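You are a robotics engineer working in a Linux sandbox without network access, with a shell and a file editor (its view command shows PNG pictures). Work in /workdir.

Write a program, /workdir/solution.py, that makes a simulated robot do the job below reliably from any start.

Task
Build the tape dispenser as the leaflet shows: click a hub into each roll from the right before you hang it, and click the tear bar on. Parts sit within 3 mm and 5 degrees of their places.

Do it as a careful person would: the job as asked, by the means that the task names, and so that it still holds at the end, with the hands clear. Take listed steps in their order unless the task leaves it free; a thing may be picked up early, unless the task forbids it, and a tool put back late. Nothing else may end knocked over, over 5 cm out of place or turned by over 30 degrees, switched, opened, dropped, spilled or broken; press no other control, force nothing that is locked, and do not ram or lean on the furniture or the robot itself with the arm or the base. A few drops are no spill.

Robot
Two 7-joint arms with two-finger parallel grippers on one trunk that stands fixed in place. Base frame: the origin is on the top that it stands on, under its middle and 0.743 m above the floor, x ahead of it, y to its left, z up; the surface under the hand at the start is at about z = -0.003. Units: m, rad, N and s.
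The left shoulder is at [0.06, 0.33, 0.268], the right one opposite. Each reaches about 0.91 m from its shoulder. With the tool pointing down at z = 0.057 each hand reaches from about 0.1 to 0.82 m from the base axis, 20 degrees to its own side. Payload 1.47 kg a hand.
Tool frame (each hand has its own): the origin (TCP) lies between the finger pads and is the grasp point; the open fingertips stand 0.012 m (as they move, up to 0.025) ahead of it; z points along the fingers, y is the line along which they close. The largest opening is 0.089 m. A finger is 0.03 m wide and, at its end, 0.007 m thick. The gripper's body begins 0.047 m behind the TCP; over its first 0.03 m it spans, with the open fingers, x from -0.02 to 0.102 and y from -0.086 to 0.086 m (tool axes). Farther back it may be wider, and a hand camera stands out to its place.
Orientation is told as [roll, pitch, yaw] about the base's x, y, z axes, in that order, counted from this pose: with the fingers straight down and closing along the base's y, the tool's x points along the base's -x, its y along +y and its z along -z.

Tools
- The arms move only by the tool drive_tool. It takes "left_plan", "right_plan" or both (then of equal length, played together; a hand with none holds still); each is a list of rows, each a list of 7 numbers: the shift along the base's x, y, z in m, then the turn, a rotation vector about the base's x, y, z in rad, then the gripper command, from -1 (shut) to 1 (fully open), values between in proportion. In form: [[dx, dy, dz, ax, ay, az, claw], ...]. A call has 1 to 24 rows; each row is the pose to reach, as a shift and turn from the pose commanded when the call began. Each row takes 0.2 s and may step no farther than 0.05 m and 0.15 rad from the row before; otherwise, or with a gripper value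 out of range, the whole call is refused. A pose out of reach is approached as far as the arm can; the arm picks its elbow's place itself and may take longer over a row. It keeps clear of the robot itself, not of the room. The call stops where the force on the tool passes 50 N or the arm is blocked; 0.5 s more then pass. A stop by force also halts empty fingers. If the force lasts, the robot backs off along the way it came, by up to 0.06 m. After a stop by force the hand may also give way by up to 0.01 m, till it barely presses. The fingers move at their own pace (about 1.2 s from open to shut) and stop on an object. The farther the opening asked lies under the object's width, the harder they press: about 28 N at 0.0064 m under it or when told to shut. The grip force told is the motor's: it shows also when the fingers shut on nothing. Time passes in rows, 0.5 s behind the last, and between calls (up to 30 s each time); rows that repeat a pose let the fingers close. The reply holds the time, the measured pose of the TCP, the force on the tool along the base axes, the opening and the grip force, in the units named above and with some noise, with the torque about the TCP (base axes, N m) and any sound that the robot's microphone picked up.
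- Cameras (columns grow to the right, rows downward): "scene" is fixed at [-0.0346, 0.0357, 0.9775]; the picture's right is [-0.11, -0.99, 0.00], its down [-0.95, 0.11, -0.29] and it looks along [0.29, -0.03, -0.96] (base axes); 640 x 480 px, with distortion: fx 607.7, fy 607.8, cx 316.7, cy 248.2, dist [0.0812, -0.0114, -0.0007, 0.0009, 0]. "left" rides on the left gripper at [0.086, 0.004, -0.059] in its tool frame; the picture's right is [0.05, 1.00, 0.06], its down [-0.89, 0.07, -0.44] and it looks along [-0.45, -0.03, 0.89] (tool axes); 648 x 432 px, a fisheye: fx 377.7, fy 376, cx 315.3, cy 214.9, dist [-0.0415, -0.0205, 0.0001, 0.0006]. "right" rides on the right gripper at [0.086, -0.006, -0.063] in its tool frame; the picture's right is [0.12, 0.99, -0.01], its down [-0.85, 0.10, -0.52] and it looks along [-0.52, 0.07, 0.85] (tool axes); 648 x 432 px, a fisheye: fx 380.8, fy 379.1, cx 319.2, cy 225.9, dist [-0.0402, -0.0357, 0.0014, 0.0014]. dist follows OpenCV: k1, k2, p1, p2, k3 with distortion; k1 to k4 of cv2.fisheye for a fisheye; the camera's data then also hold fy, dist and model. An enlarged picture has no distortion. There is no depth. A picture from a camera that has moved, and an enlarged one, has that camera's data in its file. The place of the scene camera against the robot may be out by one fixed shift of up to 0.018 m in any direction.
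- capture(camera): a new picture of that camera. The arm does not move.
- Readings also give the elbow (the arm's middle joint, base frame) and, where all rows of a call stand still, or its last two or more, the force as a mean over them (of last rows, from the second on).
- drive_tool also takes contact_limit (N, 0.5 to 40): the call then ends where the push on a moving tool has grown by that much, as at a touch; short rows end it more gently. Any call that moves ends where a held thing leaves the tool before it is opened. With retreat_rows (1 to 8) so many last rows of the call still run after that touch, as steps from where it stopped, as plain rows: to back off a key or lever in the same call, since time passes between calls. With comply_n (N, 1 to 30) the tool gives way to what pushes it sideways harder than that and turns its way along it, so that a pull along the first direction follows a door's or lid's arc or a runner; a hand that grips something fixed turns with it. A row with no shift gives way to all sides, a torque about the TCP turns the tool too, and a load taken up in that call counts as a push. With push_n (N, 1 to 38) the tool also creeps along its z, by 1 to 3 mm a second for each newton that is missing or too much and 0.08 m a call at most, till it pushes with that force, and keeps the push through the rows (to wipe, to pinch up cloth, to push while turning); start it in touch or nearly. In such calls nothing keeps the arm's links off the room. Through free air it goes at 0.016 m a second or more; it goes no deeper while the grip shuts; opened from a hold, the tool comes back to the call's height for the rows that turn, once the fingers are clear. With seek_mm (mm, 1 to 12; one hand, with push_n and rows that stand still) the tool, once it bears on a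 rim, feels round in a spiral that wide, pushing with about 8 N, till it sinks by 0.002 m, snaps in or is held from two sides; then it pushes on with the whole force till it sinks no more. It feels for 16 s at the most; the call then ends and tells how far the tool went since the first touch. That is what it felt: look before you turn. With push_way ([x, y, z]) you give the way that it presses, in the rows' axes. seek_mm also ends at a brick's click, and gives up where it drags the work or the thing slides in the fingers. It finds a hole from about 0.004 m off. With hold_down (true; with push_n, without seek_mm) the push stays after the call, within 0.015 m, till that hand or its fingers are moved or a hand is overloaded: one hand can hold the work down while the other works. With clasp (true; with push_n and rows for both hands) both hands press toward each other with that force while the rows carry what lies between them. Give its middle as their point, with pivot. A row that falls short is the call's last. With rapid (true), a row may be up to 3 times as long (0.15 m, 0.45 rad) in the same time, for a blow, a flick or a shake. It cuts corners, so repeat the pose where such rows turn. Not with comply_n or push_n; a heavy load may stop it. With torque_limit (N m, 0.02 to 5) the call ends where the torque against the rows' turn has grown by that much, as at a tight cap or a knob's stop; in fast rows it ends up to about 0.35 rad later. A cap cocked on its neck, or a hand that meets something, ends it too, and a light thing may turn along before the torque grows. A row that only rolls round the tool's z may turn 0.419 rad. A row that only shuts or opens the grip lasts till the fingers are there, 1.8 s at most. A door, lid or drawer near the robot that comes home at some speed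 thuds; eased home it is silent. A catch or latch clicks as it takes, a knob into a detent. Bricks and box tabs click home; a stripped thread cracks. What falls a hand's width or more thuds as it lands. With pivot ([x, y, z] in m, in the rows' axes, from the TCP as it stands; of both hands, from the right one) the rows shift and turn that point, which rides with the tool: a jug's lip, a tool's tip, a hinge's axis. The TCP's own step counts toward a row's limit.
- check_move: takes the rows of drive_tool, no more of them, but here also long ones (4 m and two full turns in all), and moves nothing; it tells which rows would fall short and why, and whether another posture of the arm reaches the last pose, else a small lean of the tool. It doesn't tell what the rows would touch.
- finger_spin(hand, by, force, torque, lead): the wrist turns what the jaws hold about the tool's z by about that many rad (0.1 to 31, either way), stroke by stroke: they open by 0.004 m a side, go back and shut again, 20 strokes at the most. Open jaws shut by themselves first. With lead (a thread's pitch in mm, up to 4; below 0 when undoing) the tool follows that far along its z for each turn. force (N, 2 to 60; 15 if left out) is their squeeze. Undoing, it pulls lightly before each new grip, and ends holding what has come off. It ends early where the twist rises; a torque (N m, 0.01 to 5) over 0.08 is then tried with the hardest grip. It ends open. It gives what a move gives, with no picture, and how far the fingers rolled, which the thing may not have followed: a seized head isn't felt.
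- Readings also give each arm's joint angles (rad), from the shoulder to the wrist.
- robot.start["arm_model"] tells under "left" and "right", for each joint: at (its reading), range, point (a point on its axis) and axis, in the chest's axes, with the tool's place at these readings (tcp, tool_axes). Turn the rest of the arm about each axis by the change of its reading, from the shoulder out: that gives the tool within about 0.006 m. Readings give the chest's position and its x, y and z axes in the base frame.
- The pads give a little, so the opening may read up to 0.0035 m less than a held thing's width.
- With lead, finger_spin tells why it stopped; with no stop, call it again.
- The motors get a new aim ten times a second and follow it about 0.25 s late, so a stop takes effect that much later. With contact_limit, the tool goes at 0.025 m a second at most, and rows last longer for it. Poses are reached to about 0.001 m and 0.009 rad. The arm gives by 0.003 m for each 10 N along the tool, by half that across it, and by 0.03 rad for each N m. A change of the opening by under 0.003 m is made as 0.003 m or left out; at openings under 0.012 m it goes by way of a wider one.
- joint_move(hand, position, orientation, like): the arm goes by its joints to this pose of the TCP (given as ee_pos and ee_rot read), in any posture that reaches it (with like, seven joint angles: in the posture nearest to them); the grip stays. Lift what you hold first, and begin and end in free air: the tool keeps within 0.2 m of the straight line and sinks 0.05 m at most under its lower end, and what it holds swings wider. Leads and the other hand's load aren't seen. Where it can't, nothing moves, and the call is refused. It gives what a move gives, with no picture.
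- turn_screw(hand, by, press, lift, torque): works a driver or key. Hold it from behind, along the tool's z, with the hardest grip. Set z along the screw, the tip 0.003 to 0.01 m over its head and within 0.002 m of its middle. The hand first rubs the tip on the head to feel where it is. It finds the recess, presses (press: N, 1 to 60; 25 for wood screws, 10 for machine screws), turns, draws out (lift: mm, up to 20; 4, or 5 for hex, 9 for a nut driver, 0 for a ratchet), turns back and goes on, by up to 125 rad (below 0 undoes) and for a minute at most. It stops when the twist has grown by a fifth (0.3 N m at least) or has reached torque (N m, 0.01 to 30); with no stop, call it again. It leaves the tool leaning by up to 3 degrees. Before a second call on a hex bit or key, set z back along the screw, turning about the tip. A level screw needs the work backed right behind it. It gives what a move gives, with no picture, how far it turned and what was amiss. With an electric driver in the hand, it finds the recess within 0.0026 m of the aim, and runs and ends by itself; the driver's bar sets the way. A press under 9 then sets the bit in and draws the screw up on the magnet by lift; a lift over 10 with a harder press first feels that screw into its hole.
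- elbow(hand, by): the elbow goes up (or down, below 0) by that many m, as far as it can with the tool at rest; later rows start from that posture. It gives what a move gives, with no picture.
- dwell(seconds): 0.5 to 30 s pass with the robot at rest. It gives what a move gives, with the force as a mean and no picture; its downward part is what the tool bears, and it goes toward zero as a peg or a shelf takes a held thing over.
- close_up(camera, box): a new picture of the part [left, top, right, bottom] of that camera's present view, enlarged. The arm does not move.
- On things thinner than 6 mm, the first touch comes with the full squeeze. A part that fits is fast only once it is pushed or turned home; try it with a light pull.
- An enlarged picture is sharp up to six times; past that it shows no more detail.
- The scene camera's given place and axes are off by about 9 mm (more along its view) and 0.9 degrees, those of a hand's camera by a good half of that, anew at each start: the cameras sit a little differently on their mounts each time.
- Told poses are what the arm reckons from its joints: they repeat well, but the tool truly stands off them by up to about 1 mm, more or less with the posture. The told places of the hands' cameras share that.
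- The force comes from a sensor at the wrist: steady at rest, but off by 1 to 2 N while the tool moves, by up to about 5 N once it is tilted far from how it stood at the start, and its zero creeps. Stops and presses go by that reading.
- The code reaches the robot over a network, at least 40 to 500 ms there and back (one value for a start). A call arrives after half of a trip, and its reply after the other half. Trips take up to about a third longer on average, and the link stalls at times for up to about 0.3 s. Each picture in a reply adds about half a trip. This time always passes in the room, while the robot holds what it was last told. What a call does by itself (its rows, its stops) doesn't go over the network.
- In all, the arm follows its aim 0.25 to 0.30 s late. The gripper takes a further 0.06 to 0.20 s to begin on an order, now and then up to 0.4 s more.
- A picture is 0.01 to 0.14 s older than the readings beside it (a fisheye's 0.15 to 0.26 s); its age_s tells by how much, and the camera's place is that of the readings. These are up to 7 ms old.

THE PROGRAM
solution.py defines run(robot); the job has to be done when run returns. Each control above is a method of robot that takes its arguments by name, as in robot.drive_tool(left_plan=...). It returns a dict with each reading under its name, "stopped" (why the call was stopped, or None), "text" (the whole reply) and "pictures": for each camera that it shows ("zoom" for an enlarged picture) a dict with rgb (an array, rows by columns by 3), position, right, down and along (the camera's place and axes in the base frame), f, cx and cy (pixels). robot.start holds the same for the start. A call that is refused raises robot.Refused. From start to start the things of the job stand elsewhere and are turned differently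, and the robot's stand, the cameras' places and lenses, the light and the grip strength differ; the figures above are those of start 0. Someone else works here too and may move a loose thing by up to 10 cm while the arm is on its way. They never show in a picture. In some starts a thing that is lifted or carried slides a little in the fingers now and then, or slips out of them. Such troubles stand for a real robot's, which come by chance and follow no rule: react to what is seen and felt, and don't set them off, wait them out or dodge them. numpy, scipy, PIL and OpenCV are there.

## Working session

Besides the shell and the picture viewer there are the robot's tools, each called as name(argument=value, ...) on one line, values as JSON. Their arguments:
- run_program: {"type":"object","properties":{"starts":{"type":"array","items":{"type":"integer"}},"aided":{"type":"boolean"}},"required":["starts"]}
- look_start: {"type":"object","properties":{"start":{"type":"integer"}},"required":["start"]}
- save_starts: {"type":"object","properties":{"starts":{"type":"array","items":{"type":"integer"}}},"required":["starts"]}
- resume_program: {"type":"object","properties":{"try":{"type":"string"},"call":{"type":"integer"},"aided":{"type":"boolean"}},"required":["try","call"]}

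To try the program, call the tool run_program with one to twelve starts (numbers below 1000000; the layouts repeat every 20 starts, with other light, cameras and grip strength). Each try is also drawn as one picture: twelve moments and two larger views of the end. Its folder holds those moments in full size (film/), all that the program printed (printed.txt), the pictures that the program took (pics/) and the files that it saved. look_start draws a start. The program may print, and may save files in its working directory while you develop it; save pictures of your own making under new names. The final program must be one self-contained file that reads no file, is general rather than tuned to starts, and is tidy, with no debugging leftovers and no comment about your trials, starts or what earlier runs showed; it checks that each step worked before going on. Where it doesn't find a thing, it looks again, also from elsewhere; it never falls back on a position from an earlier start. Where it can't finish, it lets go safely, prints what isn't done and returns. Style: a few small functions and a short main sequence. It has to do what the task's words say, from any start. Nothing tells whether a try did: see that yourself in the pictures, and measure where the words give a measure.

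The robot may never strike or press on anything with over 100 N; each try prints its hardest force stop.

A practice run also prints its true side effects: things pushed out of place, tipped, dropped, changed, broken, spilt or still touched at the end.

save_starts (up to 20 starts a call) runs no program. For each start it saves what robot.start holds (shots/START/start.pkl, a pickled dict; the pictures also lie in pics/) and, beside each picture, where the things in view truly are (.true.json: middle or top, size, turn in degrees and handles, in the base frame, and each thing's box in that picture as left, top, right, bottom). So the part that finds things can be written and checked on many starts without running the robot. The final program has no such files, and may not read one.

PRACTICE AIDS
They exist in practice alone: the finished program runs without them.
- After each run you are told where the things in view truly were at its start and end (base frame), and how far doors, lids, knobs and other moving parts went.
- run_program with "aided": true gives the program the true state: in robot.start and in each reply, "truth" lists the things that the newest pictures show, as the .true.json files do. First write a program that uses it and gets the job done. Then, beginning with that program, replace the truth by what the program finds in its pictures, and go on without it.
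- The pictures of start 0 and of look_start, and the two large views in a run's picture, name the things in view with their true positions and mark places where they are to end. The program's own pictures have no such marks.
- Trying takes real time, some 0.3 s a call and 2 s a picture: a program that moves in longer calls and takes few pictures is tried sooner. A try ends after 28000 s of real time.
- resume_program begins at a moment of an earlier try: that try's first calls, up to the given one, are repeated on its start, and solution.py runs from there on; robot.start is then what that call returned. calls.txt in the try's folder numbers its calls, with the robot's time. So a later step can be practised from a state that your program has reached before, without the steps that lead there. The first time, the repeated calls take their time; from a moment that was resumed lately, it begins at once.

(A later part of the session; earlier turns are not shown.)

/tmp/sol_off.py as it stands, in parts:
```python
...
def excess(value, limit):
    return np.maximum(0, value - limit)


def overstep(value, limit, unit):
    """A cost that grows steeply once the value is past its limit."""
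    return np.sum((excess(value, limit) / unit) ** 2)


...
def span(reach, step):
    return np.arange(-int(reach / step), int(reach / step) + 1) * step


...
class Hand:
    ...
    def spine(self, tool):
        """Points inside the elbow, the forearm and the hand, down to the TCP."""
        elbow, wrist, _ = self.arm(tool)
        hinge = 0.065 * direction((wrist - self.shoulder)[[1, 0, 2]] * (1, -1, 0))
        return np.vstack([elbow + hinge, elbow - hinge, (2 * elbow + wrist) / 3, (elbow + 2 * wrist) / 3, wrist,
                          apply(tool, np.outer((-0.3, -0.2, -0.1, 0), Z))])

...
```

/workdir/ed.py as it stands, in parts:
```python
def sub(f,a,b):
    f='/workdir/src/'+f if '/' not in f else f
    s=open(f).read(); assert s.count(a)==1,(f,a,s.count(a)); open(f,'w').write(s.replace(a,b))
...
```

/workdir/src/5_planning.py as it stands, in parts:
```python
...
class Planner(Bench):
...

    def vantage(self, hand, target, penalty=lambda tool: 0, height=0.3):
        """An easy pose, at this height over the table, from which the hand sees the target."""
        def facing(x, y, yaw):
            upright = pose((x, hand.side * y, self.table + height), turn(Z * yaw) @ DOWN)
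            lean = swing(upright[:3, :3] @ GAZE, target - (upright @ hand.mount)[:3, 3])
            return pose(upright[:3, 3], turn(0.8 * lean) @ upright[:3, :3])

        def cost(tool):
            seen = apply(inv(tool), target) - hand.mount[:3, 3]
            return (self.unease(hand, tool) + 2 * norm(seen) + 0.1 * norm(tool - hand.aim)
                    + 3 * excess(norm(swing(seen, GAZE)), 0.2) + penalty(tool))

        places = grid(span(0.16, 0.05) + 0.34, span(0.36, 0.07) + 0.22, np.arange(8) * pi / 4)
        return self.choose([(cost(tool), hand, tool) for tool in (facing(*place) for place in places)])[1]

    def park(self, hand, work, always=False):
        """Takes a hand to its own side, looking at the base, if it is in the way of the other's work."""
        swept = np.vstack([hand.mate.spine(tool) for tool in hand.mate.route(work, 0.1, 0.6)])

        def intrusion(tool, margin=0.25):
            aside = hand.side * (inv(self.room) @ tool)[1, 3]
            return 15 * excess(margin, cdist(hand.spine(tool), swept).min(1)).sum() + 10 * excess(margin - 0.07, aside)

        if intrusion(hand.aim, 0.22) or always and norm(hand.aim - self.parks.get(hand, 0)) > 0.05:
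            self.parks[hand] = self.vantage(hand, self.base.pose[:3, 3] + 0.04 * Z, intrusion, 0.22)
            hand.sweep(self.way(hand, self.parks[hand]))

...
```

```bash
cd /workdir && cat src/3_hand.py && cat src/4_bench.py
```

```text
# ---------------------------------------------------------------- moving

class Hand:
    def __init__(self, robot, name):
        self.robot, self.name = robot, name
        self.side = 1 if name == "left" else -1
        self.reply = robot.start
        self.aim, self.claw = self.pose, 1.0   # what it was last told
        self.mate = None                       # the other hand
        self.snapped, self.bumps = False, 0
        model = robot.start["arm_model"][name]
        shoulder, elbow, wrist = np.array(model["point"])[[1, 3, 4]]
        self.shoulder = shoulder + robot.start["chest position"]
        self.bones = norm(elbow - shoulder), norm(wrist - elbow)
        self.crank = (wrist - model["tcp"]) @ self.pose[:3, :3]
        self.lens = robot.start["pictures"][name]
        self.told_mount = self.mount = inv(self.pose) @ camera_pose(self.lens)
        self.balance = 1.0

    def read(self, reading):
        return np.array(self.reply[f"{self.name}_{reading}"])

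    @property
    def pose(self):
        return pose(self.read("ee_pos"), Rotation.from_euler("xyz", self.read("ee_rot")).as_matrix() @ DOWN)

    @property
    def opening(self):
        return float(self.read("width"))

    def arm(self, tool):
        """Elbow, wrist and the last joint's angle at this pose, with the elbow at its highest."""
        (upper, fore), elbow = self.bones, self.shoulder + 0.3 * Z
        for _ in range(3):
            back = direction((elbow - tool[:3, 3]) @ tool[:3, :2])
            wrist = apply(tool, np.append(back * norm(self.crank[:2]), self.crank[2]))
            stretch, line = norm(wrist - self.shoulder), direction(wrist - self.shoulder)
            along = np.clip((stretch ** 2 + upper ** 2 - fore ** 2) / (2 * stretch), -upper, upper)
            elbow = self.shoulder + along * line + np.sqrt(upper ** 2 - along ** 2) * direction(Z - line[2] * line)
        return elbow, wrist, self.side * np.arctan2(-back[1], -back[0])

    def spine(self, tool):
        """Points inside the elbow, the forearm and the hand, down to the TCP."""
        elbow, wrist, _ = self.arm(tool)
        hinge = 0.065 * direction((wrist - self.shoulder)[[1, 0, 2]] * (1, -1, 0))
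        return np.vstack([elbow + hinge, elbow - hinge, (2 * elbow + wrist) / 3, (elbow + 2 * wrist) / 3, wrist,
                          apply(tool, np.outer((-0.3, -0.2, -0.1, 0), Z))])

    def strain(self, tool, opening=None):
        """A cost for poses that lean far, or come near the joints' stops, the shoulders or the trunk."""
        _, wrist, roll = self.arm(tool)
        points = apply(tool, gripper(round((opening or self.opening) / MM)).points[::5])
        gaps = cdist(points[:, :2], [self.shoulder[:2], self.mate.shoulder[:2], (0.01, 0)])
        wanted = np.where(points[:, 2:] < 0.18, (0.09, 0.09, 0.1), (0.1, 0.14, 0.02))
        return (1 + tool[2, 2] + overstep(abs(roll), 2.55, 0.2) + overstep((wanted - gaps).max(), 0, 0.01)
                + overstep(abs(norm(wrist - self.shoulder) - 0.385), 0.215, 0.018))

    def route(self, goals, step, angle):
        """Poses along straight legs through the goals, turning the way that the wrist allows."""
        def unwound(tool, about):
            lean, yaw = lean_and_yaw(tool)
            return np.r_[tool[:3, 3], lean, about + wrap(yaw - about)]

        start, poses = unwound(self.aim, self.side * (pi + self.read("joint angles")[6])), []
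        for goal in goals:
            leg = unwound(goal, start[6]) - start
            if norm(leg[:2]) > 0.08 or norm(leg[3:]) > 0.3:
                leg = unwound(goal, self.side * (pi + self.arm(goal)[2])) - start
            count = int(max(norm(leg[:3]) / step, (norm(leg[3:6]) + abs(leg[6])) / angle)) + 1
            for now in np.linspace(start, start + leg, count + 1)[1:]:
                poses.append(pose(now[:3], turn(now[3:6]) @ turn(Z * now[6]) @ DOWN))
            start = start + leg
        return poses

    def plan(self, poses):
        return {f"{self.name}_plan": [np.r_[(goal - self.aim)[:3, 3], rotvec(goal[:3, :3] @ self.aim[:3, :3].T),
                                            self.claw].tolist() for goal in poses]}

    def drive(self, poses, **options):
        """One call; False if it ended early. An arm that meets the room backs off the way it came."""
        self.reply = self.mate.reply = self.robot.drive_tool(**self.plan(poses), **options)
        self.snapped |= any(sound in str(self.reply.get("heard")) for sound in ("snap", "click"))
        arrived = not self.reply["stopped"] and "out of reach" not in self.reply["text"]
        came, self.aim = [self.aim, *poses], poses[-1] if arrived else self.pose
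        passed = np.argmin([norm(each - self.pose) for each in came])
        if "outside" in str(self.reply["stopped"]) and passed and self.bumps < TRIES:
            self.bumps += 1
            self.move(*came[passed - 1::-1][:3])
        return arrived

    def move(self, *goals, step=0.04, **options):
        """Drives through the goals; False if something stopped the hand."""
        poses = self.route(goals, step, 0.135) + [goals[-1]]
        return all(self.drive(poses[first:first + 24], **options) for first in range(0, len(poses), 24))

    def go(self, *goals, **options):
        """A move through free air, which has to arrive."""
        if not self.move(*goals, **options):
            raise Setback(f"the {self.name} hand did not arrive: {self.reply['stopped'] or 'out of reach'}")
        if norm((self.pose - self.aim)[:3, 3]) > 0.003 and norm(self.read("ft_force")) < 4:
            self.aim = self.pose

    def sweep(self, goals):
        """A long move, with halts to lift the elbow, which would otherwise wander out sideways."""
        poses = self.route(goals, 0.04, 0.135) + [goals[-1]]
        for first in range(0, len(poses), 14):
            if not self.drive(poses[first:first + 14]):
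                raise Setback(f"the {self.name} hand did not arrive: {self.reply['stopped'] or 'out of reach'}")
            self.lift_elbow()

    def lift_elbow(self):
        for _ in range(3):
            if norm(self.read("elbow") - self.arm(self.pose)[0]) > 0.07:
                self.reply = self.robot.elbow(hand=self.name, by=0.3)

    def settle(self, goal):
        """Comes to the goal exactly. The arm ignores very small moves, so each try takes a run-up."""
        for _ in range(4):
            self.go(goal @ pose(-0.003 * Z, turn(0.03 * Z)), goal)
            self.aim = self.pose
            miss = inv(goal) @ self.pose
            if norm(miss[:3, 3]) < 0.6 * MM and norm(rotvec(miss[:3, :3])) < 0.007:
                break

    def jaws(self, opening):
        self.claw = float(np.clip(2 * opening / WIDE_OPEN - 1, -1, 1))
        self.drive([self.aim] * 3)

    def photo(self, target=None, radius=None):
        """An enlarged picture of all that the camera sees, or of a ball round the target."""
        height, width = self.lens["rgb"].shape[:2]
        middle, half = np.array([width, height]) / 2, 0.41 * width
        if target is not None:
            way = apply(inv(self.pose @ self.mount), target)
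            angles = direction(way[:2]) * np.arctan2(norm(way[:2]), way[2])
            middle = np.clip(self.lens["f"] * angles + (self.lens["cx"], self.lens["cy"]), 20, 2 * middle - 20)
            half = min(half, self.lens["f"] * np.arctan(radius / norm(way)))
        box = np.clip(np.r_[middle - half, middle + half], 0, [width, height] * 2).astype(int).tolist()
        return View(self.robot.close_up(camera=self.name, box=box)["pictures"]["zoom"], self)

    def portrait(self, part):
        return self.photo(part.pose[:3, 3], part.kind.shape.radius + 0.02)


# ---------------------------------------------------------------- knowing where things are

FOUND = 0.58   # share of a part's rim that the pictures must bear out


class Bench:
    """The hands, and where the things on the table were last seen."""

    def __init__(self, robot):
        self.hands = self.left, self.right = Hand(robot, "left"), Hand(robot, "right")
        self.left.mate, self.right.mate = self.right, self.left
        self.base, self.leaflet = Part(BASE), Part(LEAFLET)
        self.parts = [Part(kind) for kind in [PLATE] * len(SLOTS) + [BAR, ROLLER, YELLOW, SILVER, HUB, HUB]]
        self.room = None   # a frame under the leaflet, behind the base: x to the wall, y to the left

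    @property
    def unit(self):
        """The length of a nominal millimetre in this kit."""
        return MM * self.base.scale

    @property
    def table(self):
        return self.room[2, 3]

    def known(self, *but):
        return [part for part in [self.base, self.leaflet, *self.parts]
                if part.local is not None and part not in but]

    def carried_by(self, carrier):
        return [part for part in self.parts if part.carrier is carrier]

    def spare(self, kind):
        return [part for part in self.parts if part.kind is kind and part.carrier is not self.base]

    def guess(self, part, place=None):
        if part is self.base:
            return Guess(part.sized(place), (0.004, 0.004, 0.0005), (0.001, 0.001, 0.1))
        return Guess(part.sized(place), 0.004, 0.1)

    def fit(self, guesses, views, slack=0, reach=4 * MM):
        """Refines guesses for parts, with all that they carry; gives each one's support in each picture.
        The last picture's camera keeps its place but for the slack, so the fit holds for that arm."""
        sights, members = [], {rider: part for part in guesses for rider in self.carried_by(part)}
        members.update({part: part for part in guesses})
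        for view in views:
            doubt = slack if view is views[-1] else MM
            camera = Guess(view.from_world, doubt, 2 * doubt)
            for member, part in members.items():
                others = [apply(thing.sized(), thing.kind.shape.triangles) for thing in self.known(member)]
                offset = pose() if member is part else inv(part.sized()) @ member.sized()
                sights.append(Sight(view, member.kind, camera, guesses[part], offset,
                                    apply(camera.first, np.vstack(view.grippers + others))))
        return dict(zip(members, refine(sights, reach).reshape(len(views), -1, 2).transpose(1, 0, 2)))

    def best_fit(self, part, guesses, views, **options):
        """The score and pose of the guess that does best."""
        fits = [(agreement(sum(self.fit({part: guess}, views, **options).values())), guess.pose()) for guess in guesses]
        note("fits", part.name, [fit[0] for fit in fits])
        return max(fits, key=lambda fit: fit[0], default=(0, None))

    def confirm(self, part, views):
        """Whether the part is still about where it was; if so, its pose is brought up to date."""
        guess = self.guess(part)
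        counts = sum(self.fit({part: guess}, views, reach=5 * MM).values())
        note("confirm", part.name, [agreement(c) for c in counts], counts[:, 1], guess.change * 1000)
        if agreement(counts[-1] if counts[-1, 1] > 60 else counts) < 0.9 * FOUND:
            return False
        part.update(guess.pose())
        return True

    def compare(self, parts, views):
        """Fits parts all at once, which tells how they stand to each other though the cameras are off."""
        guesses = {part: self.guess(part) for part in parts}
        counts = self.fit(guesses, views, 0.5 * MM, 3 * MM)
        note("compare", *[[[agreement(c) for c in counts[p]], counts[p][:, 1], (g.change * 1000).round(1)] for p, g in guesses.items()])
        for part, guess in guesses.items():
            part.update(guess.pose())
        return counts

    def spots(self, middle, reach, step, height):
        """Places on the table round a middle, in front of the leaflet."""
        spots = grid(span(reach[0], step) + middle[0], span(reach[1], step) + middle[1], [height])
        local = apply(inv(self.leaflet.pose), spots)
        return spots[(local[:, 2] > 0) | (abs(local[:, 0]) > 0.21)]

    def vacant(self, place, kind):
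        return all(norm(place[:3, 3] - part.pose[:3, 3]) > (0.012 if kind is PLATE else 0.025)
                   for part in self.known(self.base))

    def find(self, kind, views, middle, reach, floor=4):
        """Searches for the missing parts of a kind, in their cradles or lying on this floor."""
        missing, found = [part for part in self.spare(kind) if part.pose is None], []
        if not missing:
            return
        for up, level in [(up, floor) for up in kind.ups] + [(Z, height) for height in kind.cradles]:
            rest = turn(swing(up, Z)) * self.base.scale
            height = self.table + level * self.unit - (kind.shape.corners @ rest[2]).min()
            circle = 0.01 if kind.round and up[0] == 1 else pi if kind.reversible and up[2] == 1 else 2 * pi
            turns = [turn(Z * yaw) @ rest for yaw in np.arange(0, circle, 0.0055 / kind.shape.radius)]
            found += search(views, kind, turns, self.spots(middle, reach, 0.0035, height), 0.0035, 14)
        trials = [rigid(trial) for _, trial in sorted(found, key=lambda item: -item[0])]
        for part in missing:
            guesses = [self.guess(part, trial) for trial in trials if self.vacant(trial, kind)]
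            score, place = self.best_fit(part, guesses[:8], views)
            if score > FOUND and self.vacant(place, kind):
                part.put(rigid(place))
                note("found", part.name, place[:3, 3], place[2, :3])

    def find_large(self, part, views, turns, spots, step, angle, size=()):
        """Searches for the base or the leaflet; gives its pose, which includes its size."""
        trials = search(views, part.kind, turns, spots, step, 6)
        guesses = [Guess(trial, 0.006, angle, size) for _, trial in trials]
        score, place = self.best_fit(part, guesses, views, reach=2 * step)
        if score < FOUND:
            raise Setback(f"the {part.name} is not to be seen")
        return place

    def find_leaflet(self, views):
        turns = [turn(Z * (yaw - pi / 2)) @ turn(X * pi / 3) for yaw in span(0.8, 0.04)]
        spots = grid(span(0.17, 0.008) + 0.57, span(0.35, 0.008), [0.127])
        self.leaflet.put(self.find_large(self.leaflet, views, turns, spots, 0.008, (0.005, 0.005, 0.03)))

    def find_base(self, views, yaws, scales, size=()):
        turns = [turn(Z * yaw) * scale for yaw in yaws for scale in scales]
        spots = self.spots((0.3, 0), (0.22, 0.3), 0.006, 0.015)
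        return self.find_large(self.base, views, turns, spots, 0.006, (0.001, 0.001, 0.05), size)

    def measure_kit(self, views, first):
        """Takes the kit's size, the table's height and the room's frame from the base."""
        guess = Guess(first, 0.005, (0.001, 0.001, 0.05), 0.02)
        score, place = self.best_fit(self.base, [guess], views, reach=6 * MM)
        if score < FOUND:
            raise Setback("the base cannot be measured")
        for part in [self.base, *self.parts]:
            part.scale = norm(place[:3, 0])
        self.base.put(rigid(place))
        room = pose(self.leaflet.pose[:3, 3], turn(swing(Y, self.leaflet.pose[:3, 0] * (-1, -1, 0))))
        self.room = room @ pose(apply(inv(room) @ place, -BASE_HEIGHT * MM * Z) * (0, 1, 1))

    def read_leaflet(self, views):
        """The rolls' kinds from left to right, as the leaflet's view from above shows them."""
        patch = grid(span(0.012, 0.002), span(0.016, 0.002) - 0.065, [0])
        left, right = (max(view.mask("yellow")[view.cells(view.pixels(
            apply(view.from_world @ self.leaflet.pose, patch + X * x)))].mean() for view in views)
            for x in (0.128, 0.172))
        note("leaflet", left, right)
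        if abs(left - right) < 0.15:
            raise Setback("the leaflet cannot be read")
        return (YELLOW, SILVER) if left > right else (SILVER, YELLOW)
```

```bash
cd /workdir && cat dry.py && cat build.sh && cat src/dbg.py && cat ed.py && cat t2.py
```

```text
"""kinematics-only dry run of the planner"""
from off import *
from multiprocessing import Pool
class Refused(Exception): pass
class DryRobot:
    Refused=Refused
    def __init__(s,n):
        s.start=dict(FakeRobot(n).start); s.state={k:v for k,v in s.start.items() if k.startswith(('left','right'))}; s.state.update(stopped=None,text=''); s.rows=[]; s.calls=0; s.step='survey'
    def set(s,h,T):
        e,_,q=h.arm(T); s.state=dict(s.state)
        s.state.update({h.name+'_ee_pos':T[:3,3],h.name+'_ee_rot':Rotation.from_matrix(T[:3,:3]@DOWN).as_euler('xyz'),h.name+'_elbow':e,h.name+'_joint angles':[0]*6+[q]})
    def drive_tool(s,**k):
        h=s.b.left if 'left_plan' in k else s.b.right; s.calls+=1
        for r in k[h.name+'_plan']:
            T=pose(h.aim[:3,3]+r[:3],turn(r[3:6])@h.aim[:3,:3])
            if s.b.room is not None: s.rows.append((s.step,s.calls,h,T,h.mate.aim,s.where(),h.opening))
        s.set(h,T); s.state[h.name+'_width']=(r[6]+1)/2*WIDE_OPEN if r[6]>-1 else h.width
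        return s.state
    def where(s):
        f=sys._getframe(); n=[]
        while f: n.append(f.f_code.co_name); f=f.f_back
        return '/'.join(x for x in n[::-1] if x in('park','meet','pick','insert','withdraw','hand_over','finish','survey'))
class Dry(Builder):
    def survey(b):
        for hand in b.hands:
            T=pose((0.36,hand.side*.26,.3),turn(Y*.4)@turn(Z*hand.side*.26)@DOWN); b.left.robot.set(hand,T); hand.aim=T
        for hand in b.hands: hand.reply=hand.robot.state
        for hand in b.hands: b.travel(hand, b.vantage(hand, apply(b.room, np.array([-0.26, 0.27 * hand.side, 0]))))
        return b.order
    def sight(b,*a): pass
    def compare(b,*a): pass
    def look_at(b,*a): return []
    def inspect(b,*a): pass
    def review(b,*a): pass
    def press(b,*a): return True
    def grasp(b,hand,part,grip): hand.width=grip.width*b.unit; super().grasp(hand,part,grip)
    def choose(b,options):
        r=super().choose(options); b.costs.append((b.left.robot.step,round(cheapest(options),1))); return r
Hand.portrait=lambda *a:None
def scene(n,seed):
    rng=np.random.default_rng(seed*20+n); R=DryRobot(n); b=R.b=Dry(R); b.costs=[]; T=truth(n); sc=true_scale(T)
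    W=pose() if not seed else pose((.3+rng.uniform(-.02,.02),rng.uniform(-.04,.04),0),turn(Z*rng.uniform(-.12,.12)))@pose((-.3,0,0))
    P=lambda t,d=0,dz=0: W@pose(np.array(t['centre'])+dz*Z,turn(Z*np.radians(t['yaw']+d)))
    get=lambda k:[t for t in T if k in t['name'] and 'tray' not in t['name']]
    for p in [b.base,*b.parts]: p.scale=sc
    ba=get('base')[0]; b.base.put(P(ba,0 if not seed else rng.uniform(0,360),ba['foot_top_z'][0]+.018*sc-ba['centre'][2]))
    b.leaflet.put(P(get('leaflet')[0])@pose(axes=turn(X*pi/3)))
    room = pose(b.leaflet.pose[:3, 3], turn(swing(Y, b.leaflet.pose[:3, 0] * (-1, -1, 0))))
    b.room = room @ pose(apply(inv(room) @ b.base.sized(), -BASE_HEIGHT * MM * Z) * (0, 1, 1))
    for kind,k in ((PLATE,'plate'),(BAR,'bar'),(ROLLER,'roller'),(YELLOW,'yellow'),(SILVER,'silver'),(HUB,'hub')):
        for p,t in zip(b.spare(kind),get(k)):
            Q=P(t,90*kind.round)
            if kind is HUB and Q[:3,0]@b.room[:3,1]<0: Q=Q@HALF_TURN
            if kind is BAR and t['tilt']>45: Q=Q@pose(axes=turn(X*pi/2*rng.choice([1,-1])))
            p.put(Q)
    b.order=[YELLOW,SILVER][::rng.choice([1,-1])]
    return b
def cupboard(b,h,T):
    e,w,_=h.arm(T); ax=direction(np.cross(e-h.shoulder,w-e))
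    pts=apply(inv(b.room),np.vstack([e+.065*ax,e-.065*ax,np.linspace(e,w,5),apply(T,np.linspace(-.1*Z,-.3*Z,4))]))
    return norm(np.c_[excess(-.2,pts[:,0]),excess(pts[:,1],-.59),excess(.355,pts[:,2])],axis=1).min()-.05
def one(a,full=False):
    n,seed=a; QUIET[0]=not full; b=scene(n,seed); R=b.left.robot; out=[]; t0=time.time()
    S.Builder=lambda r:b
    def nt(*a):
        if a[0]=='STEP': R.step=a[1]
        if full: print(*[fmt(x) for x in a])
    S.note=nt; S.print=lambda *a: out.append(R.step+':'+' '.join(a))
    S.run(R); w={}
    for step,c,h,T,M,where,op in R.rows:
        e,wr,q=h.arm(T); dense=lambda h,T:np.vstack([np.linspace(h.shoulder,h.arm(T)[0],6),np.linspace(*h.arm(T)[:2],8),apply(T,np.linspace(-.1*Z,-.3*Z,5))])
        g=apply(T,gripper(round(op/MM)).points[::3])
        m=dict(cup=cupboard(b,h,T),stretch=norm(wr-h.shoulder),q7=3.14-abs(q),arms=cdist(dense(h,T),dense(h.mate,M)).min(),own=cdist([h.shoulder[:2]],g[:,:2]).min(),oth=cdist([h.mate.shoulder[:2]],g[:,:2]).min(),
               pole=norm(g[g[:,2]<.15,:2],axis=1).min(initial=1),leaf=LEAFLET.shape.distance(apply(inv(b.leaflet.pose),g)))
        for k,v in m.items():
            if k not in w or v<w[k][0]: w[k]=(v,step,h.name[0],where,c)
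    lim=dict(cup=.015,stretch=.14,q7=.15,arms=.15,own=.078,oth=.09,leaf=.012,pole=.075)
    s=f"{n}/{seed} rows {len(R.rows)} {time.time()-t0:.0f}s "+' '.join(f"{st[-12:]}={c}" for st,c in b.costs if c>5)+''.join(f"\n   {n}/{seed} {k} {v[0]:.3f} {v[1:]}" for k,v in w.items() if v[0]<lim[k])
    s+=''.join('\n   !! '+o[:110] for o in dict.fromkeys(out) if 'is built' not in o)
    return (s,b) if full else s
if __name__=='__main__':
    seeds=eval(sys.argv[1]) if len(sys.argv)>1 else [0]; ns=eval(sys.argv[2]) if len(sys.argv)>2 else range(20)
    with Pool(os.cpu_count()) as p:
        for s in p.imap(one,[(n,s) for s in seeds for n in ns]): print(s)
#!/bin/bash
# usage: build.sh extra files...   (dev build with logging)
cat src/[1-9]_*.py "$@" src/dbg.py > solution.py


# ================= development only
import pickle, time, traceback
LOGF = []; KEYS = set()
T0 = time.time()
def fmt(v):
    if isinstance(v, (float, np.floating)): return f"{round(float(v), 3 if abs(v) < 1 else 2 if abs(v) < 10 else 1):g}"
    if isinstance(v, (np.ndarray, list, tuple)): return "[" + " ".join(fmt(x) for x in v) + "]"
    return str(v)
def note(*a): LOGF.append(" ".join(fmt(v) for v in a).replace(".000 ", " ").replace(".000]", "]"))
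class Spy:
    def __init__(s, robot): s.r = robot; s.start = robot.start; s.Refused = robot.Refused; s.n = 0
    def __getattr__(s, name):
        def call(**k):
            s.n += 1
            rep = getattr(s.r, name)(**k)
            if name == "drive_tool":
                h = "left" if "left_plan" in k else "right"
                extra = [l[:150] for l in rep["text"].splitlines() if not l.startswith(("t:", "left_", "right_", "chest", "left joints", "right joints"))]
                new = set(rep) - KEYS; KEYS.update(new)
                if new: note('KEYS', str({k: rep[k] for k in new if k not in ('text', 'pictures')})[:600])
                note(f"  #{s.n}", h[0], rep["t"], np.array(rep[h + "_ee_pos"]) * 1000, rep[h + "_ee_rot"], "F", str(rep[h + "_ft_force"]), "w", rep[h + "_width"] * 1000,
                     "q", str(np.round(rep[h + "_joint angles"], 1).tolist()), {a: b for a, b in k.items() if "plan" not in a} or "", *extra)
            elif name == "elbow": note(f"  #{s.n} elbow", k["hand"], rep[k["hand"] + "_elbow"])
            return rep
        return call
VIEWS = []
_init = View.__init__
def _spy_init(self, picture, hand):
    _init(self, picture, hand)
    self.index = len(VIEWS)
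    state = [(p.name, [k.shape for k in [BASE,LEAFLET,PLATE,ROLLER,BAR,HUB,YELLOW,SILVER,*WITH_HUB.values()]].index(p.kind.shape), p.scale, p.pose, p.carrier and p.carrier.name) for p in [BENCH[0].base, BENCH[0].leaflet, *BENCH[0].parts]] if BENCH else None
    VIEWS.append(dict(pic={k: v for k, v in picture.items() if k != "rgb"}, hand=hand.name, told=hand.told_mount, mount=hand.mount, opening=hand.opening, state=state, balance=hand.balance, room=BENCH[0].room, grippers=self.grippers, call=getattr(hand.robot, "n", 0)))
    note("  view", self.index, hand.name)
View.__init__ = _spy_init
BENCH = []
_binit = Bench.__init__
def _spy_bench(self, robot): _binit(self, robot); BENCH[:] = [self]
Bench.__init__ = _spy_bench
_run, _print = run, print
def print(*a): note("PRINT", *a); _print(*a)
def run(robot):
    try: _run(Spy(robot))
    except Exception as e: note(traceback.format_exc()); _print('EXC', repr(e)[:200])
    finally:
        for p in [BENCH[0].base, *BENCH[0].parts]:
            if p.pose is not None: note("END", p.name, p.pose[:3, 3] * 1000, p.pose[:3, 0], p.scale)
        open("log.txt", "w").write("\n".join(LOGF) + "\n"); pickle.dump(VIEWS, open("views.pkl", "wb"))
        _print("real", round(time.time() - T0), "cpu", round(time.process_time()))
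def sub(f,a,b):
    f='/workdir/src/'+f if '/' not in f else f
    s=open(f).read(); assert s.count(a)==1,(f,a,s.count(a)); open(f,'w').write(s.replace(a,b))
def between(f,a,e,new):
    f='/workdir/src/'+f if '/' not in f else f
    s=open(f).read(); assert s.count(a)==1,(f,a,s.count(a)); i=s.index(a); j=s.index(e,i+len(a)) if e else len(s); open(f,'w').write(s[:i]+new+s[j:])
from dry import *
def go(arg):
    a,c0=arg
    sys.stdout=open('/dev/null','w'); s,b=one(a,True); sys.stdout=sys.__stdout__
    H=[r for r in b.left.robot.rows if r[1]==c0][0]; out=[f'{a} mate {H[4][:3,3]}']
    rows=[r for r in b.left.robot.rows if abs(r[1]-c0)<=2 and r[2] is H[2] and r[5]==H[5]]
    for step,c,h,T,M,where,op in rows[:-1:5]+rows[-1:]:
        out.append(f"{c} {T[:3,3]} {lean_and_yaw(T)[0][:2]} "+'%.2f cup %.3f un %.1f q7 %.2f'%(lean_and_yaw(T)[1],cupboard(b,h,T),b.unease(h,T),h.arm(T)[2]))
    return '\n'.join(out)
with Pool(2) as p:
    for s in p.imap(go,eval(sys.argv[1])): print(s)
```

```bash
cd /workdir && python3 - <<'E'
from ed import *
sub('5_planning.py','''    def vantage(self, hand, target, penalty=lambda tool: 0, height=0.3):
        """An easy pose, at this height over the table, from which the hand sees the target."""
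        def facing(x, y, yaw):''','''    def vantage(self, hand, target, penalty=lambda tool: 0, heights=(0.3,)):
        """An easy pose, at one of these heights over the table, from which the hand sees the target."""
        def facing(x, y, height, yaw):''')
sub('5_planning.py','span(0.36, 0.07) + 0.22, np.arange(8) * pi / 4)','span(0.36, 0.07) + 0.22, heights, np.arange(8) * pi / 4)')
sub('5_planning.py','''            return 15 * excess(margin, cdist(hand.spine(tool), swept).min(1)).sum() + 10 * excess(margin - 0.07, aside)
''','''            gaps = cdist(hand.spine(tool), swept).min(1)
            return 15 * excess(margin, gaps).sum() + overstep(0.2, gaps.min(), 0.02) + 10 * excess(margin - 0.07, aside)
''')
sub('5_planning.py','intrusion, 0.22)\n            hand.sweep','intrusion, (0.22, 0.38))\n            hand.sweep')
E
./build.sh && time python3 dry.py "[0,1,2]" "[9,1]"
```

```text
9/0 rows 1718 37s  yellow roll=5.8  yellow roll=15.5  silver roll=17.7
1/0 rows 1757 24s 
   1/0 q7 0.010 ('hub of the silver roll', 'l', 'hand_over/meet', 178)
9/1 rows 1729 31s tear bar=7.9 tear bar=5.5  silver roll=9.0  yellow roll=5.1  yellow roll=7.8
1/1 rows 1934 20s 
9/2 rows 1873 25s  silver roll=16.2  yellow roll=7.2  yellow roll=8.8
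   9/2 arms 0.144 ('hub of the silver roll', 'l', 'pick/park', 139)
1/2 rows 1543 17s 
real	1m20.612s
user	2m32.759s
sys	0m0.105s
```

run_program(starts=[21,22,23,24,26,49])

```text
start 21: the program ran to its end; ended at 1068 s after 597 calls; force stops 0; side effects: none; picture: runs/024_start21/film.png
truly, at the start (base frame, m): tape dispenser base middle [0.191, -0.132, 0.018], turned 164.0 degrees; side plate middle [0.392, 0.197, 0.038], turned 83.0 degrees; side plate middle [0.385, 0.123, 0.038], turned 69.0 degrees; side plate middle [0.388, 0.075, 0.038], turned 83.0 degrees; side plate middle [0.389, 0.043, 0.038], turned 83.0 degrees; guide roller middle [0.306, 0.13, 0.016], turned 173.0 degrees; yellow reflective tape roll middle [0.214, -0.323, 0.04], turned -3.0 degrees; silver reflective tape roll middle [0.333, -0.331, 0.04], turned -4.0 degrees; tear bar middle [0.258, 0.136, 0.014], turned 69.0 degrees; tape hub middle [0.327, -0.438, 0.027], turned -4.0 degrees; tape hub middle [0.209, -0.431, 0.027], turned -4.0 degrees; tape dispenser leaflet middle [0.552, -0.162, 0.126], turned -93.0 degrees; reflective tape tray middle [0.271, -0.383, 0.012], turned -94.0 degrees; dispenser parts tray middle [0.332, 0.127, 0.006], turned -97.0 degrees
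truly, at the end (base frame, m): tape dispenser base middle [0.191, -0.133, 0.018], turned 164.0 degrees; side plate middle [0.118, -0.153, 0.039], turned 165.0 degrees; side plate middle [0.312, -0.207, -0.003], turned -19.0 degrees; side plate middle [0.159, -0.164, 0.039], turned 165.0 degrees; side plate middle [0.202, -0.176, 0.039], turned 164.0 degrees; guide roller middle [0.201, -0.102, 0.034], turned 74.0 degrees; yellow reflective tape roll middle [0.306, -0.203, 0.028], turned 148.0 degrees; silver reflective tape roll middle [0.333, -0.331, 0.04], turned -4.0 degrees; tear bar middle [0.211, -0.061, 0.027], turned 164.0 degrees; tape hub middle [0.307, -0.204, 0.03], turned 166.0 degrees; tape hub middle [0.209, -0.431, 0.027], turned -4.0 degrees; dispenser parts tray middle [0.331, 0.127, 0.006], turned -97.0 degrees; tape dispenser leaflet middle [0.552, -0.162, 0.126], turned -93.0 degrees; reflective tape tray middle [0.271, -0.383, 0.012], turned -94.0 degrees; small orange t-shirt middle [0.353, 0.45, 0.029], its own corners (two of the hem, then the upper outer ends) [[0.269, 0.446, 0.0], [0.339, 0.455, -0.001], [0.384, 0.34, -0.002], [0.306, 0.531, -0.002]], the middle of its top edge [0.426, 0.413, 0.002], 20% lying open; ironing tub middle [0.435, 0.426, 0.035], turned -98.0 degrees
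Setback: the left hand did not arrive: out of reach.
Setback: the left hand did not arrive: out of reach.
Setback: something is in the way of the yellow roll.
Setback: something is in the way of the yellow roll.
Setback: something is in the way of the yellow roll.
Setback: the hub does not click in from this side.
Setback: the yellow roll does not go into its place.
Setback: the yellow roll does not go into its place.
Setback: the yellow roll does not sit in its place.
Setback: the yellow roll is not where it was.
Setback: the yellow roll does not sit in its place.
Setback: the yellow roll is not where it was.
Setback: the yellow roll does not sit in its place.
Setback: the yellow roll is not where it was.
Not done: yellow roll, hub of the silver roll, silver roll
real 1424 cpu 148

start 22: the program ran to its end; ended at 825 s after 393 calls; force stops 0; side effects: none; picture: runs/024_start22/film.png
truly, at the start (base frame, m): tape dispenser base middle [0.31, -0.039, 0.024], turned 101.0 degrees; side plate middle [0.4, 0.265, 0.043], turned 89.0 degrees; side plate middle [0.399, 0.215, 0.043], turned 89.0 degrees; side plate middle [0.402, 0.184, 0.043], turned 100.0 degrees; side plate middle [0.403, 0.133, 0.043], turned 74.0 degrees; guide roller middle [0.308, 0.192, 0.022], turned -1.0 degrees; silver reflective tape roll middle [0.361, -0.255, 0.046], turned 174.0 degrees; yellow reflective tape roll middle [0.245, -0.243, 0.046], turned 174.0 degrees; tear bar middle [0.257, 0.159, 0.015], turned 82.0 degrees; tape hub middle [0.348, -0.36, 0.033], turned 174.0 degrees; tape hub middle [0.233, -0.347, 0.033], turned 174.0 degrees; dispenser parts tray middle [0.333, 0.191, 0.013], turned -91.0 degrees; tape dispenser leaflet middle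 [0.56, -0.086, 0.132], turned -93.0 degrees; reflective tape tray middle [0.296, -0.304, 0.018], turned -96.0 degrees; small orange t-shirt middle [0.502, 0.502, 0.035], its own corners (two of the hem, then the upper outer ends) [[0.472, 0.496, 0.005], [0.498, 0.485, 0.005], [0.56, 0.413, 0.004], [0.497, 0.603, 0.005]], the middle of its top edge [0.547, 0.528, 0.005], 20% lying open
truly, at the end (base frame, m): tape dispenser base middle [0.308, -0.038, 0.024], turned 102.0 degrees; side plate middle [0.284, -0.108, 0.044], turned 102.0 degrees; side plate middle [0.258, 0.017, 0.044], turned 102.0 degrees; side plate middle [0.266, -0.024, 0.044], turned 102.0 degrees; side plate middle [0.275, -0.067, 0.044], turned -78.0 degrees; guide roller middle [0.34, -0.031, 0.04], turned -168.0 degrees; silver reflective tape roll middle [0.28, -0.091, 0.068], turned -168.0 degrees; yellow reflective tape roll middle [0.263, -0.006, 0.068], turned -169.0 degrees; tear bar middle [0.38, -0.022, 0.032], turned -78.0 degrees; tape hub middle [0.28, -0.088, 0.068], turned -168.0 degrees; tape hub middle [0.262, -0.004, 0.068], turned 12.0 degrees; dispenser parts tray middle [0.333, 0.191, 0.013], turned -91.0 degrees; tape dispenser leaflet middle [0.56, -0.086, 0.132], turned -93.0 degrees; reflective tape tray middle [0.296, -0.303, 0.018], turned -96.0 degrees; ironing tub middle [0.415, 0.511, 0.037], turned -94.0 degrees; small orange t-shirt middle [0.331, 0.529, 0.035], its own corners (two of the hem, then the upper outer ends) [[0.248, 0.52, 0.006], [0.317, 0.533, 0.005], [0.369, 0.422, 0.004], [0.28, 0.607, 0.004]], the middle of its top edge [0.406, 0.497, 0.008], 20% lying open
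The tape dispenser is built.
real 1099 cpu 102

start 23: the program ran to its end; ended at 798 s after 451 calls; force stops 0; side effects: none; picture: runs/024_start23/film.png
truly, at the start (base frame, m): tape dispenser base middle [0.252, 0.049, 0.015], turned -84.0 degrees; side plate middle [0.498, 0.304, 0.033], turned 71.0 degrees; side plate middle [0.479, 0.281, 0.033], turned 59.0 degrees; side plate middle [0.468, 0.215, 0.033], turned 71.0 degrees; side plate middle [0.453, 0.171, 0.033], turned 71.0 degrees; guide roller middle [0.395, 0.265, 0.013], turned 161.0 degrees; silver reflective tape roll middle [0.334, -0.187, 0.036], turned 173.0 degrees; yellow reflective tape roll middle [0.226, -0.174, 0.036], turned 172.0 degrees; tear bar middle [0.347, 0.292, 0.012], turned 83.0 degrees; tape hub middle [0.322, -0.285, 0.023], turned 173.0 degrees; tape hub middle [0.213, -0.271, 0.023], turned 173.0 degrees; tape dispenser leaflet middle [0.603, 0.008, 0.125], turned -104.0 degrees; dispenser parts tray middle [0.418, 0.257, 0.005], turned -109.0 degrees; reflective tape tray middle [0.273, -0.231, 0.009], turned -97.0 degrees; small orange t-shirt middle [0.62, 0.521, 0.028], its own corners (two of the hem, then the upper outer ends) [[0.589, 0.52, -0.002], [0.613, 0.505, -0.003], [0.661, 0.423, -0.003], [0.633, 0.621, -0.002]], the middle of its top edge [0.669, 0.539, -0.002], 20% lying open; ironing tub middle [0.535, 0.545, 0.031], turned -105.0 degrees
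truly, at the end (base frame, m): tape dispenser base middle [0.252, 0.05, 0.015], turned -84.0 degrees; side plate middle [0.29, 0.034, 0.034], turned -84.0 degrees; side plate middle [0.281, 0.113, 0.034], turned -84.0 degrees; side plate middle [0.285, 0.074, 0.034], turned 96.0 degrees; side plate middle [0.294, -0.007, 0.034], turned 96.0 degrees; guide roller middle [0.222, 0.046, 0.03], turned 6.0 degrees; silver reflective tape roll middle [0.283, 0.096, 0.056], turned 6.0 degrees; yellow reflective tape roll middle [0.292, 0.015, 0.056], turned 179.0 degrees; tear bar middle [0.184, 0.042, 0.023], turned 96.0 degrees; tape hub middle [0.283, 0.094, 0.056], turned -174.0 degrees; tape hub middle [0.292, 0.012, 0.056], turned 6.0 degrees; dispenser parts tray middle [0.418, 0.257, 0.005], turned -109.0 degrees; reflective tape tray middle [0.273, -0.231, 0.009], turned -97.0 degrees; tape dispenser leaflet middle [0.603, 0.008, 0.125], turned -104.0 degrees; small orange t-shirt middle [0.457, 0.578, 0.028], its own corners (two of the hem, then the upper outer ends) [[0.373, 0.585, -0.001], [0.444, 0.585, -0.002], [0.474, 0.466, -0.003], [0.42, 0.664, -0.003]], the middle of its top edge [0.524, 0.533, 0.001], 20% lying open
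Setback: the side plate is not where it was.
Setback: the hub does not click in from this side.
The tape dispenser is built.
real 1020 cpu 97

start 24: the program ran to its end; ended at 380 s after 206 calls; force stops 0; side effects: none; picture: runs/024_start24/film.png
truly, at the start (base frame, m): tape dispenser base middle [0.346, 0.104, 0.017], turned 11.0 degrees; side plate middle [0.317, 0.439, 0.035], turned 99.0 degrees; side plate middle [0.348, 0.398, 0.035], turned 93.0 degrees; side plate middle [0.351, 0.335, 0.035], turned -83.0 degrees; side plate middle [0.357, 0.288, 0.035], turned 98.0 degrees; guide roller middle [0.263, 0.347, 0.015], turned 8.0 degrees; silver reflective tape roll middle [0.412, -0.084, 0.037], turned 10.0 degrees; yellow reflective tape roll middle [0.305, -0.103, 0.037], turned 10.0 degrees; tear bar middle [0.217, 0.347, 0.013], turned 105.0 degrees; tape hub middle [0.43, -0.182, 0.025], turned 10.0 degrees; tape hub middle [0.322, -0.2, 0.025], turned 10.0 degrees; small orange t-shirt middle [0.162, 0.658, 0.029], its own corners (two of the hem, then the upper outer ends) [[0.085, 0.626, 0.0], [0.148, 0.658, -0.001], [0.229, 0.566, -0.001], [0.09, 0.718, -0.001]], the middle of its top edge [0.243, 0.648, 0.003], 20% lying open; ironing tub middle [0.247, 0.664, 0.031], turned -78.0 degrees; small orange t-shirt middle [0.334, 0.682, 0.029], its own corners (two of the hem, then the upper outer ends) [[0.307, 0.667, -0.001], [0.335, 0.664, -0.001], [0.415, 0.613, -0.001], [0.299, 0.777, -0.001]], the middle of its top edge [0.369, 0.719, 0.0], 20% lying open; tape dispenser leaflet middle [0.578, 0.122, 0.127], turned -80.0 degrees; reflective tape tray middle [0.368, -0.144, 0.011], turned -80.0 degrees
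truly, at the end (base frame, m): tape dispenser base middle [0.346, 0.105, 0.017], turned 11.0 degrees; side plate middle [0.319, 0.136, 0.036], turned -169.0 degrees; side plate middle [0.359, 0.144, 0.036], turned -168.0 degrees; side plate middle [0.279, 0.128, 0.036], turned -169.0 degrees; side plate middle [0.398, 0.151, 0.036], turned 11.0 degrees; guide roller middle [0.35, 0.075, 0.032], turned 102.0 degrees; silver reflective tape roll middle [0.412, -0.084, 0.037], turned 10.0 degrees; yellow reflective tape roll middle [0.305, -0.103, 0.037], turned 10.0 degrees; tear bar middle [0.217, 0.347, 0.013], turned 105.0 degrees; tape hub middle [0.43, -0.182, 0.025], turned 10.0 degrees; tape hub middle [0.322, -0.2, 0.025], turned 10.0 degrees; dispenser parts tray middle [0.287, 0.35, 0.006], turned -82.0 degrees; tape dispenser leaflet middle [0.578, 0.122, 0.127], turned -80.0 degrees; reflective tape tray middle [0.368, -0.144, 0.011], turned -80.0 degrees; small orange t-shirt middle [0.334, 0.682, 0.029], its own corners (two of the hem, then the upper outer ends) [[0.307, 0.667, -0.001], [0.335, 0.664, -0.001], [0.415, 0.613, -0.001], [0.299, 0.777, -0.001]], the middle of its top edge [0.369, 0.719, 0.0], 20% lying open; ironing tub middle [0.247, 0.664, 0.031], turned -78.0 degrees
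Setback: the side plate is not where it was.
Setback: no hand gets there.
Setback: no hand gets there.
Setback: no hand gets there.
Setback: no hand gets there.
Setback: no hand gets there.
Setback: no hand gets there.
Setback: no hand gets there.
Setback: no hand gets there.
Not done: tear bar, hub of the silver roll, silver roll, hub of the yellow roll, yellow roll
real 493 cpu 75

start 26: the program ran to its end; ended at 903 s after 470 calls; force stops 0; side effects: none; picture: runs/024_start26/film.png
truly, at the start (base frame, m): tape dispenser base middle [0.313, 0.081, 0.019], turned -175.0 degrees; side plate middle [0.327, 0.424, 0.037], turned -88.0 degrees; side plate middle [0.328, 0.377, 0.037], turned 91.0 degrees; side plate middle [0.324, 0.35, 0.037], turned 96.0 degrees; side plate middle [0.331, 0.265, 0.037], turned 93.0 degrees; guide roller middle [0.243, 0.353, 0.017], turned 1.0 degrees; silver reflective tape roll middle [0.343, -0.107, 0.039], turned 7.0 degrees; yellow reflective tape roll middle [0.235, -0.12, 0.039], turned 7.0 degrees; tear bar middle [0.192, 0.347, 0.015], turned 103.0 degrees; tape hub middle [0.356, -0.204, 0.027], turned -173.0 degrees; tape hub middle [0.248, -0.218, 0.027], turned -173.0 degrees; tape dispenser leaflet middle [0.546, 0.12, 0.129], turned -88.0 degrees; small orange t-shirt middle [0.4, 0.658, 0.032], its own corners (two of the hem, then the upper outer ends) [[0.37, 0.647, 0.002], [0.397, 0.64, 0.002], [0.467, 0.575, 0.002], [0.382, 0.757, 0.002]], the middle of its top edge [0.441, 0.688, 0.003], 20% lying open; reflective tape tray middle [0.296, -0.165, 0.013], turned -83.0 degrees; dispenser parts tray middle [0.267, 0.353, 0.008], turned -89.0 degrees; ironing tub middle [0.311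, 0.656, 0.038], turned -88.0 degrees
truly, at the end (base frame, m): tape dispenser base middle [0.313, 0.082, 0.019], turned -175.0 degrees; side plate middle [0.376, 0.052, 0.038], turned 4.0 degrees; side plate middle [0.296, 0.045, 0.038], turned -175.0 degrees; side plate middle [0.256, 0.041, 0.038], turned -175.0 degrees; side plate middle [0.337, 0.048, 0.038], turned -175.0 degrees; guide roller middle [0.311, 0.111, 0.034], turned 95.0 degrees; silver reflective tape roll middle [0.36, 0.05, 0.06], turned 95.0 degrees; yellow reflective tape roll middle [0.279, 0.044, 0.06], turned 96.0 degrees; tear bar middle [0.307, 0.149, 0.027], turned 5.0 degrees; tape hub middle [0.357, 0.049, 0.06], turned 95.0 degrees; tape hub middle [0.276, 0.044, 0.06], turned -85.0 degrees; reflective tape tray middle [0.296, -0.165, 0.013], turned -83.0 degrees; tape dispenser leaflet middle [0.546, 0.12, 0.129], turned -88.0 degrees; dispenser parts tray middle [0.267, 0.353, 0.008], turned -89.0 degrees
Setback: the left hand did not arrive: stopped in row 5 (left hand): the held thing left the tool; the commanded pose is now the measured one.
The tape dispenser is built.
real 1125 cpu 110

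start 49: the program ran to its end; ended at 920 s after 489 calls; force stops 0; side effects: none; picture: runs/024_start49/film.png
truly, at the start (base frame, m): tape dispenser base middle [0.193, 0.109, 0.015], turned -149.0 degrees; side plate middle [0.493, 0.305, 0.034], turned 60.0 degrees; side plate middle [0.469, 0.241, 0.034], turned 61.0 degrees; side plate middle [0.444, 0.221, 0.034], turned 60.0 degrees; side plate middle [0.42, 0.179, 0.034], turned 60.0 degrees; guide roller middle [0.381, 0.286, 0.013], turned 150.0 degrees; silver reflective tape roll middle [0.227, -0.133, 0.036], turned -31.0 degrees; yellow reflective tape roll middle [0.13, -0.074, 0.036], turned -31.0 degrees; tear bar middle [0.339, 0.314, 0.011], turned -133.0 degrees; tape hub middle [0.175, -0.22, 0.023], turned -31.0 degrees; tape hub middle [0.079, -0.16, 0.023], turned -31.0 degrees; tape dispenser leaflet middle [0.532, -0.022, 0.124], turned -121.0 degrees; dispenser parts tray middle [0.402, 0.274, 0.004], turned -120.0 degrees
truly, at the end (base frame, m): tape dispenser base middle [0.193, 0.109, 0.015], turned -149.0 degrees; side plate middle [0.231, 0.089, 0.035], turned 32.0 degrees; side plate middle [0.194, 0.067, 0.035], turned -149.0 degrees; side plate middle [0.159, 0.046, 0.035], turned -149.0 degrees; side plate middle [0.266, 0.11, 0.035], turned -149.0 degrees; guide roller middle [0.177, 0.136, 0.03], turned 121.0 degrees; silver reflective tape roll middle [0.25, 0.101, 0.057], turned 121.0 degrees; yellow reflective tape roll middle [0.179, 0.058, 0.057], turned 121.0 degrees; tear bar middle [0.156, 0.17, 0.023], turned 32.0 degrees; tape hub middle [0.248, 0.1, 0.057], turned -59.0 degrees; tape hub middle [0.177, 0.056, 0.057], turned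 121.0 degrees; reflective tape tray middle [0.15, -0.149, 0.009], turned -121.0 degrees; tape dispenser leaflet middle [0.532, -0.022, 0.124], turned -121.0 degrees; dispenser parts tray middle [0.402, 0.274, 0.004], turned -120.0 degrees
Setback: no tear bar is to be found.
The tape dispenser is built.
real 1199 cpu 158
```

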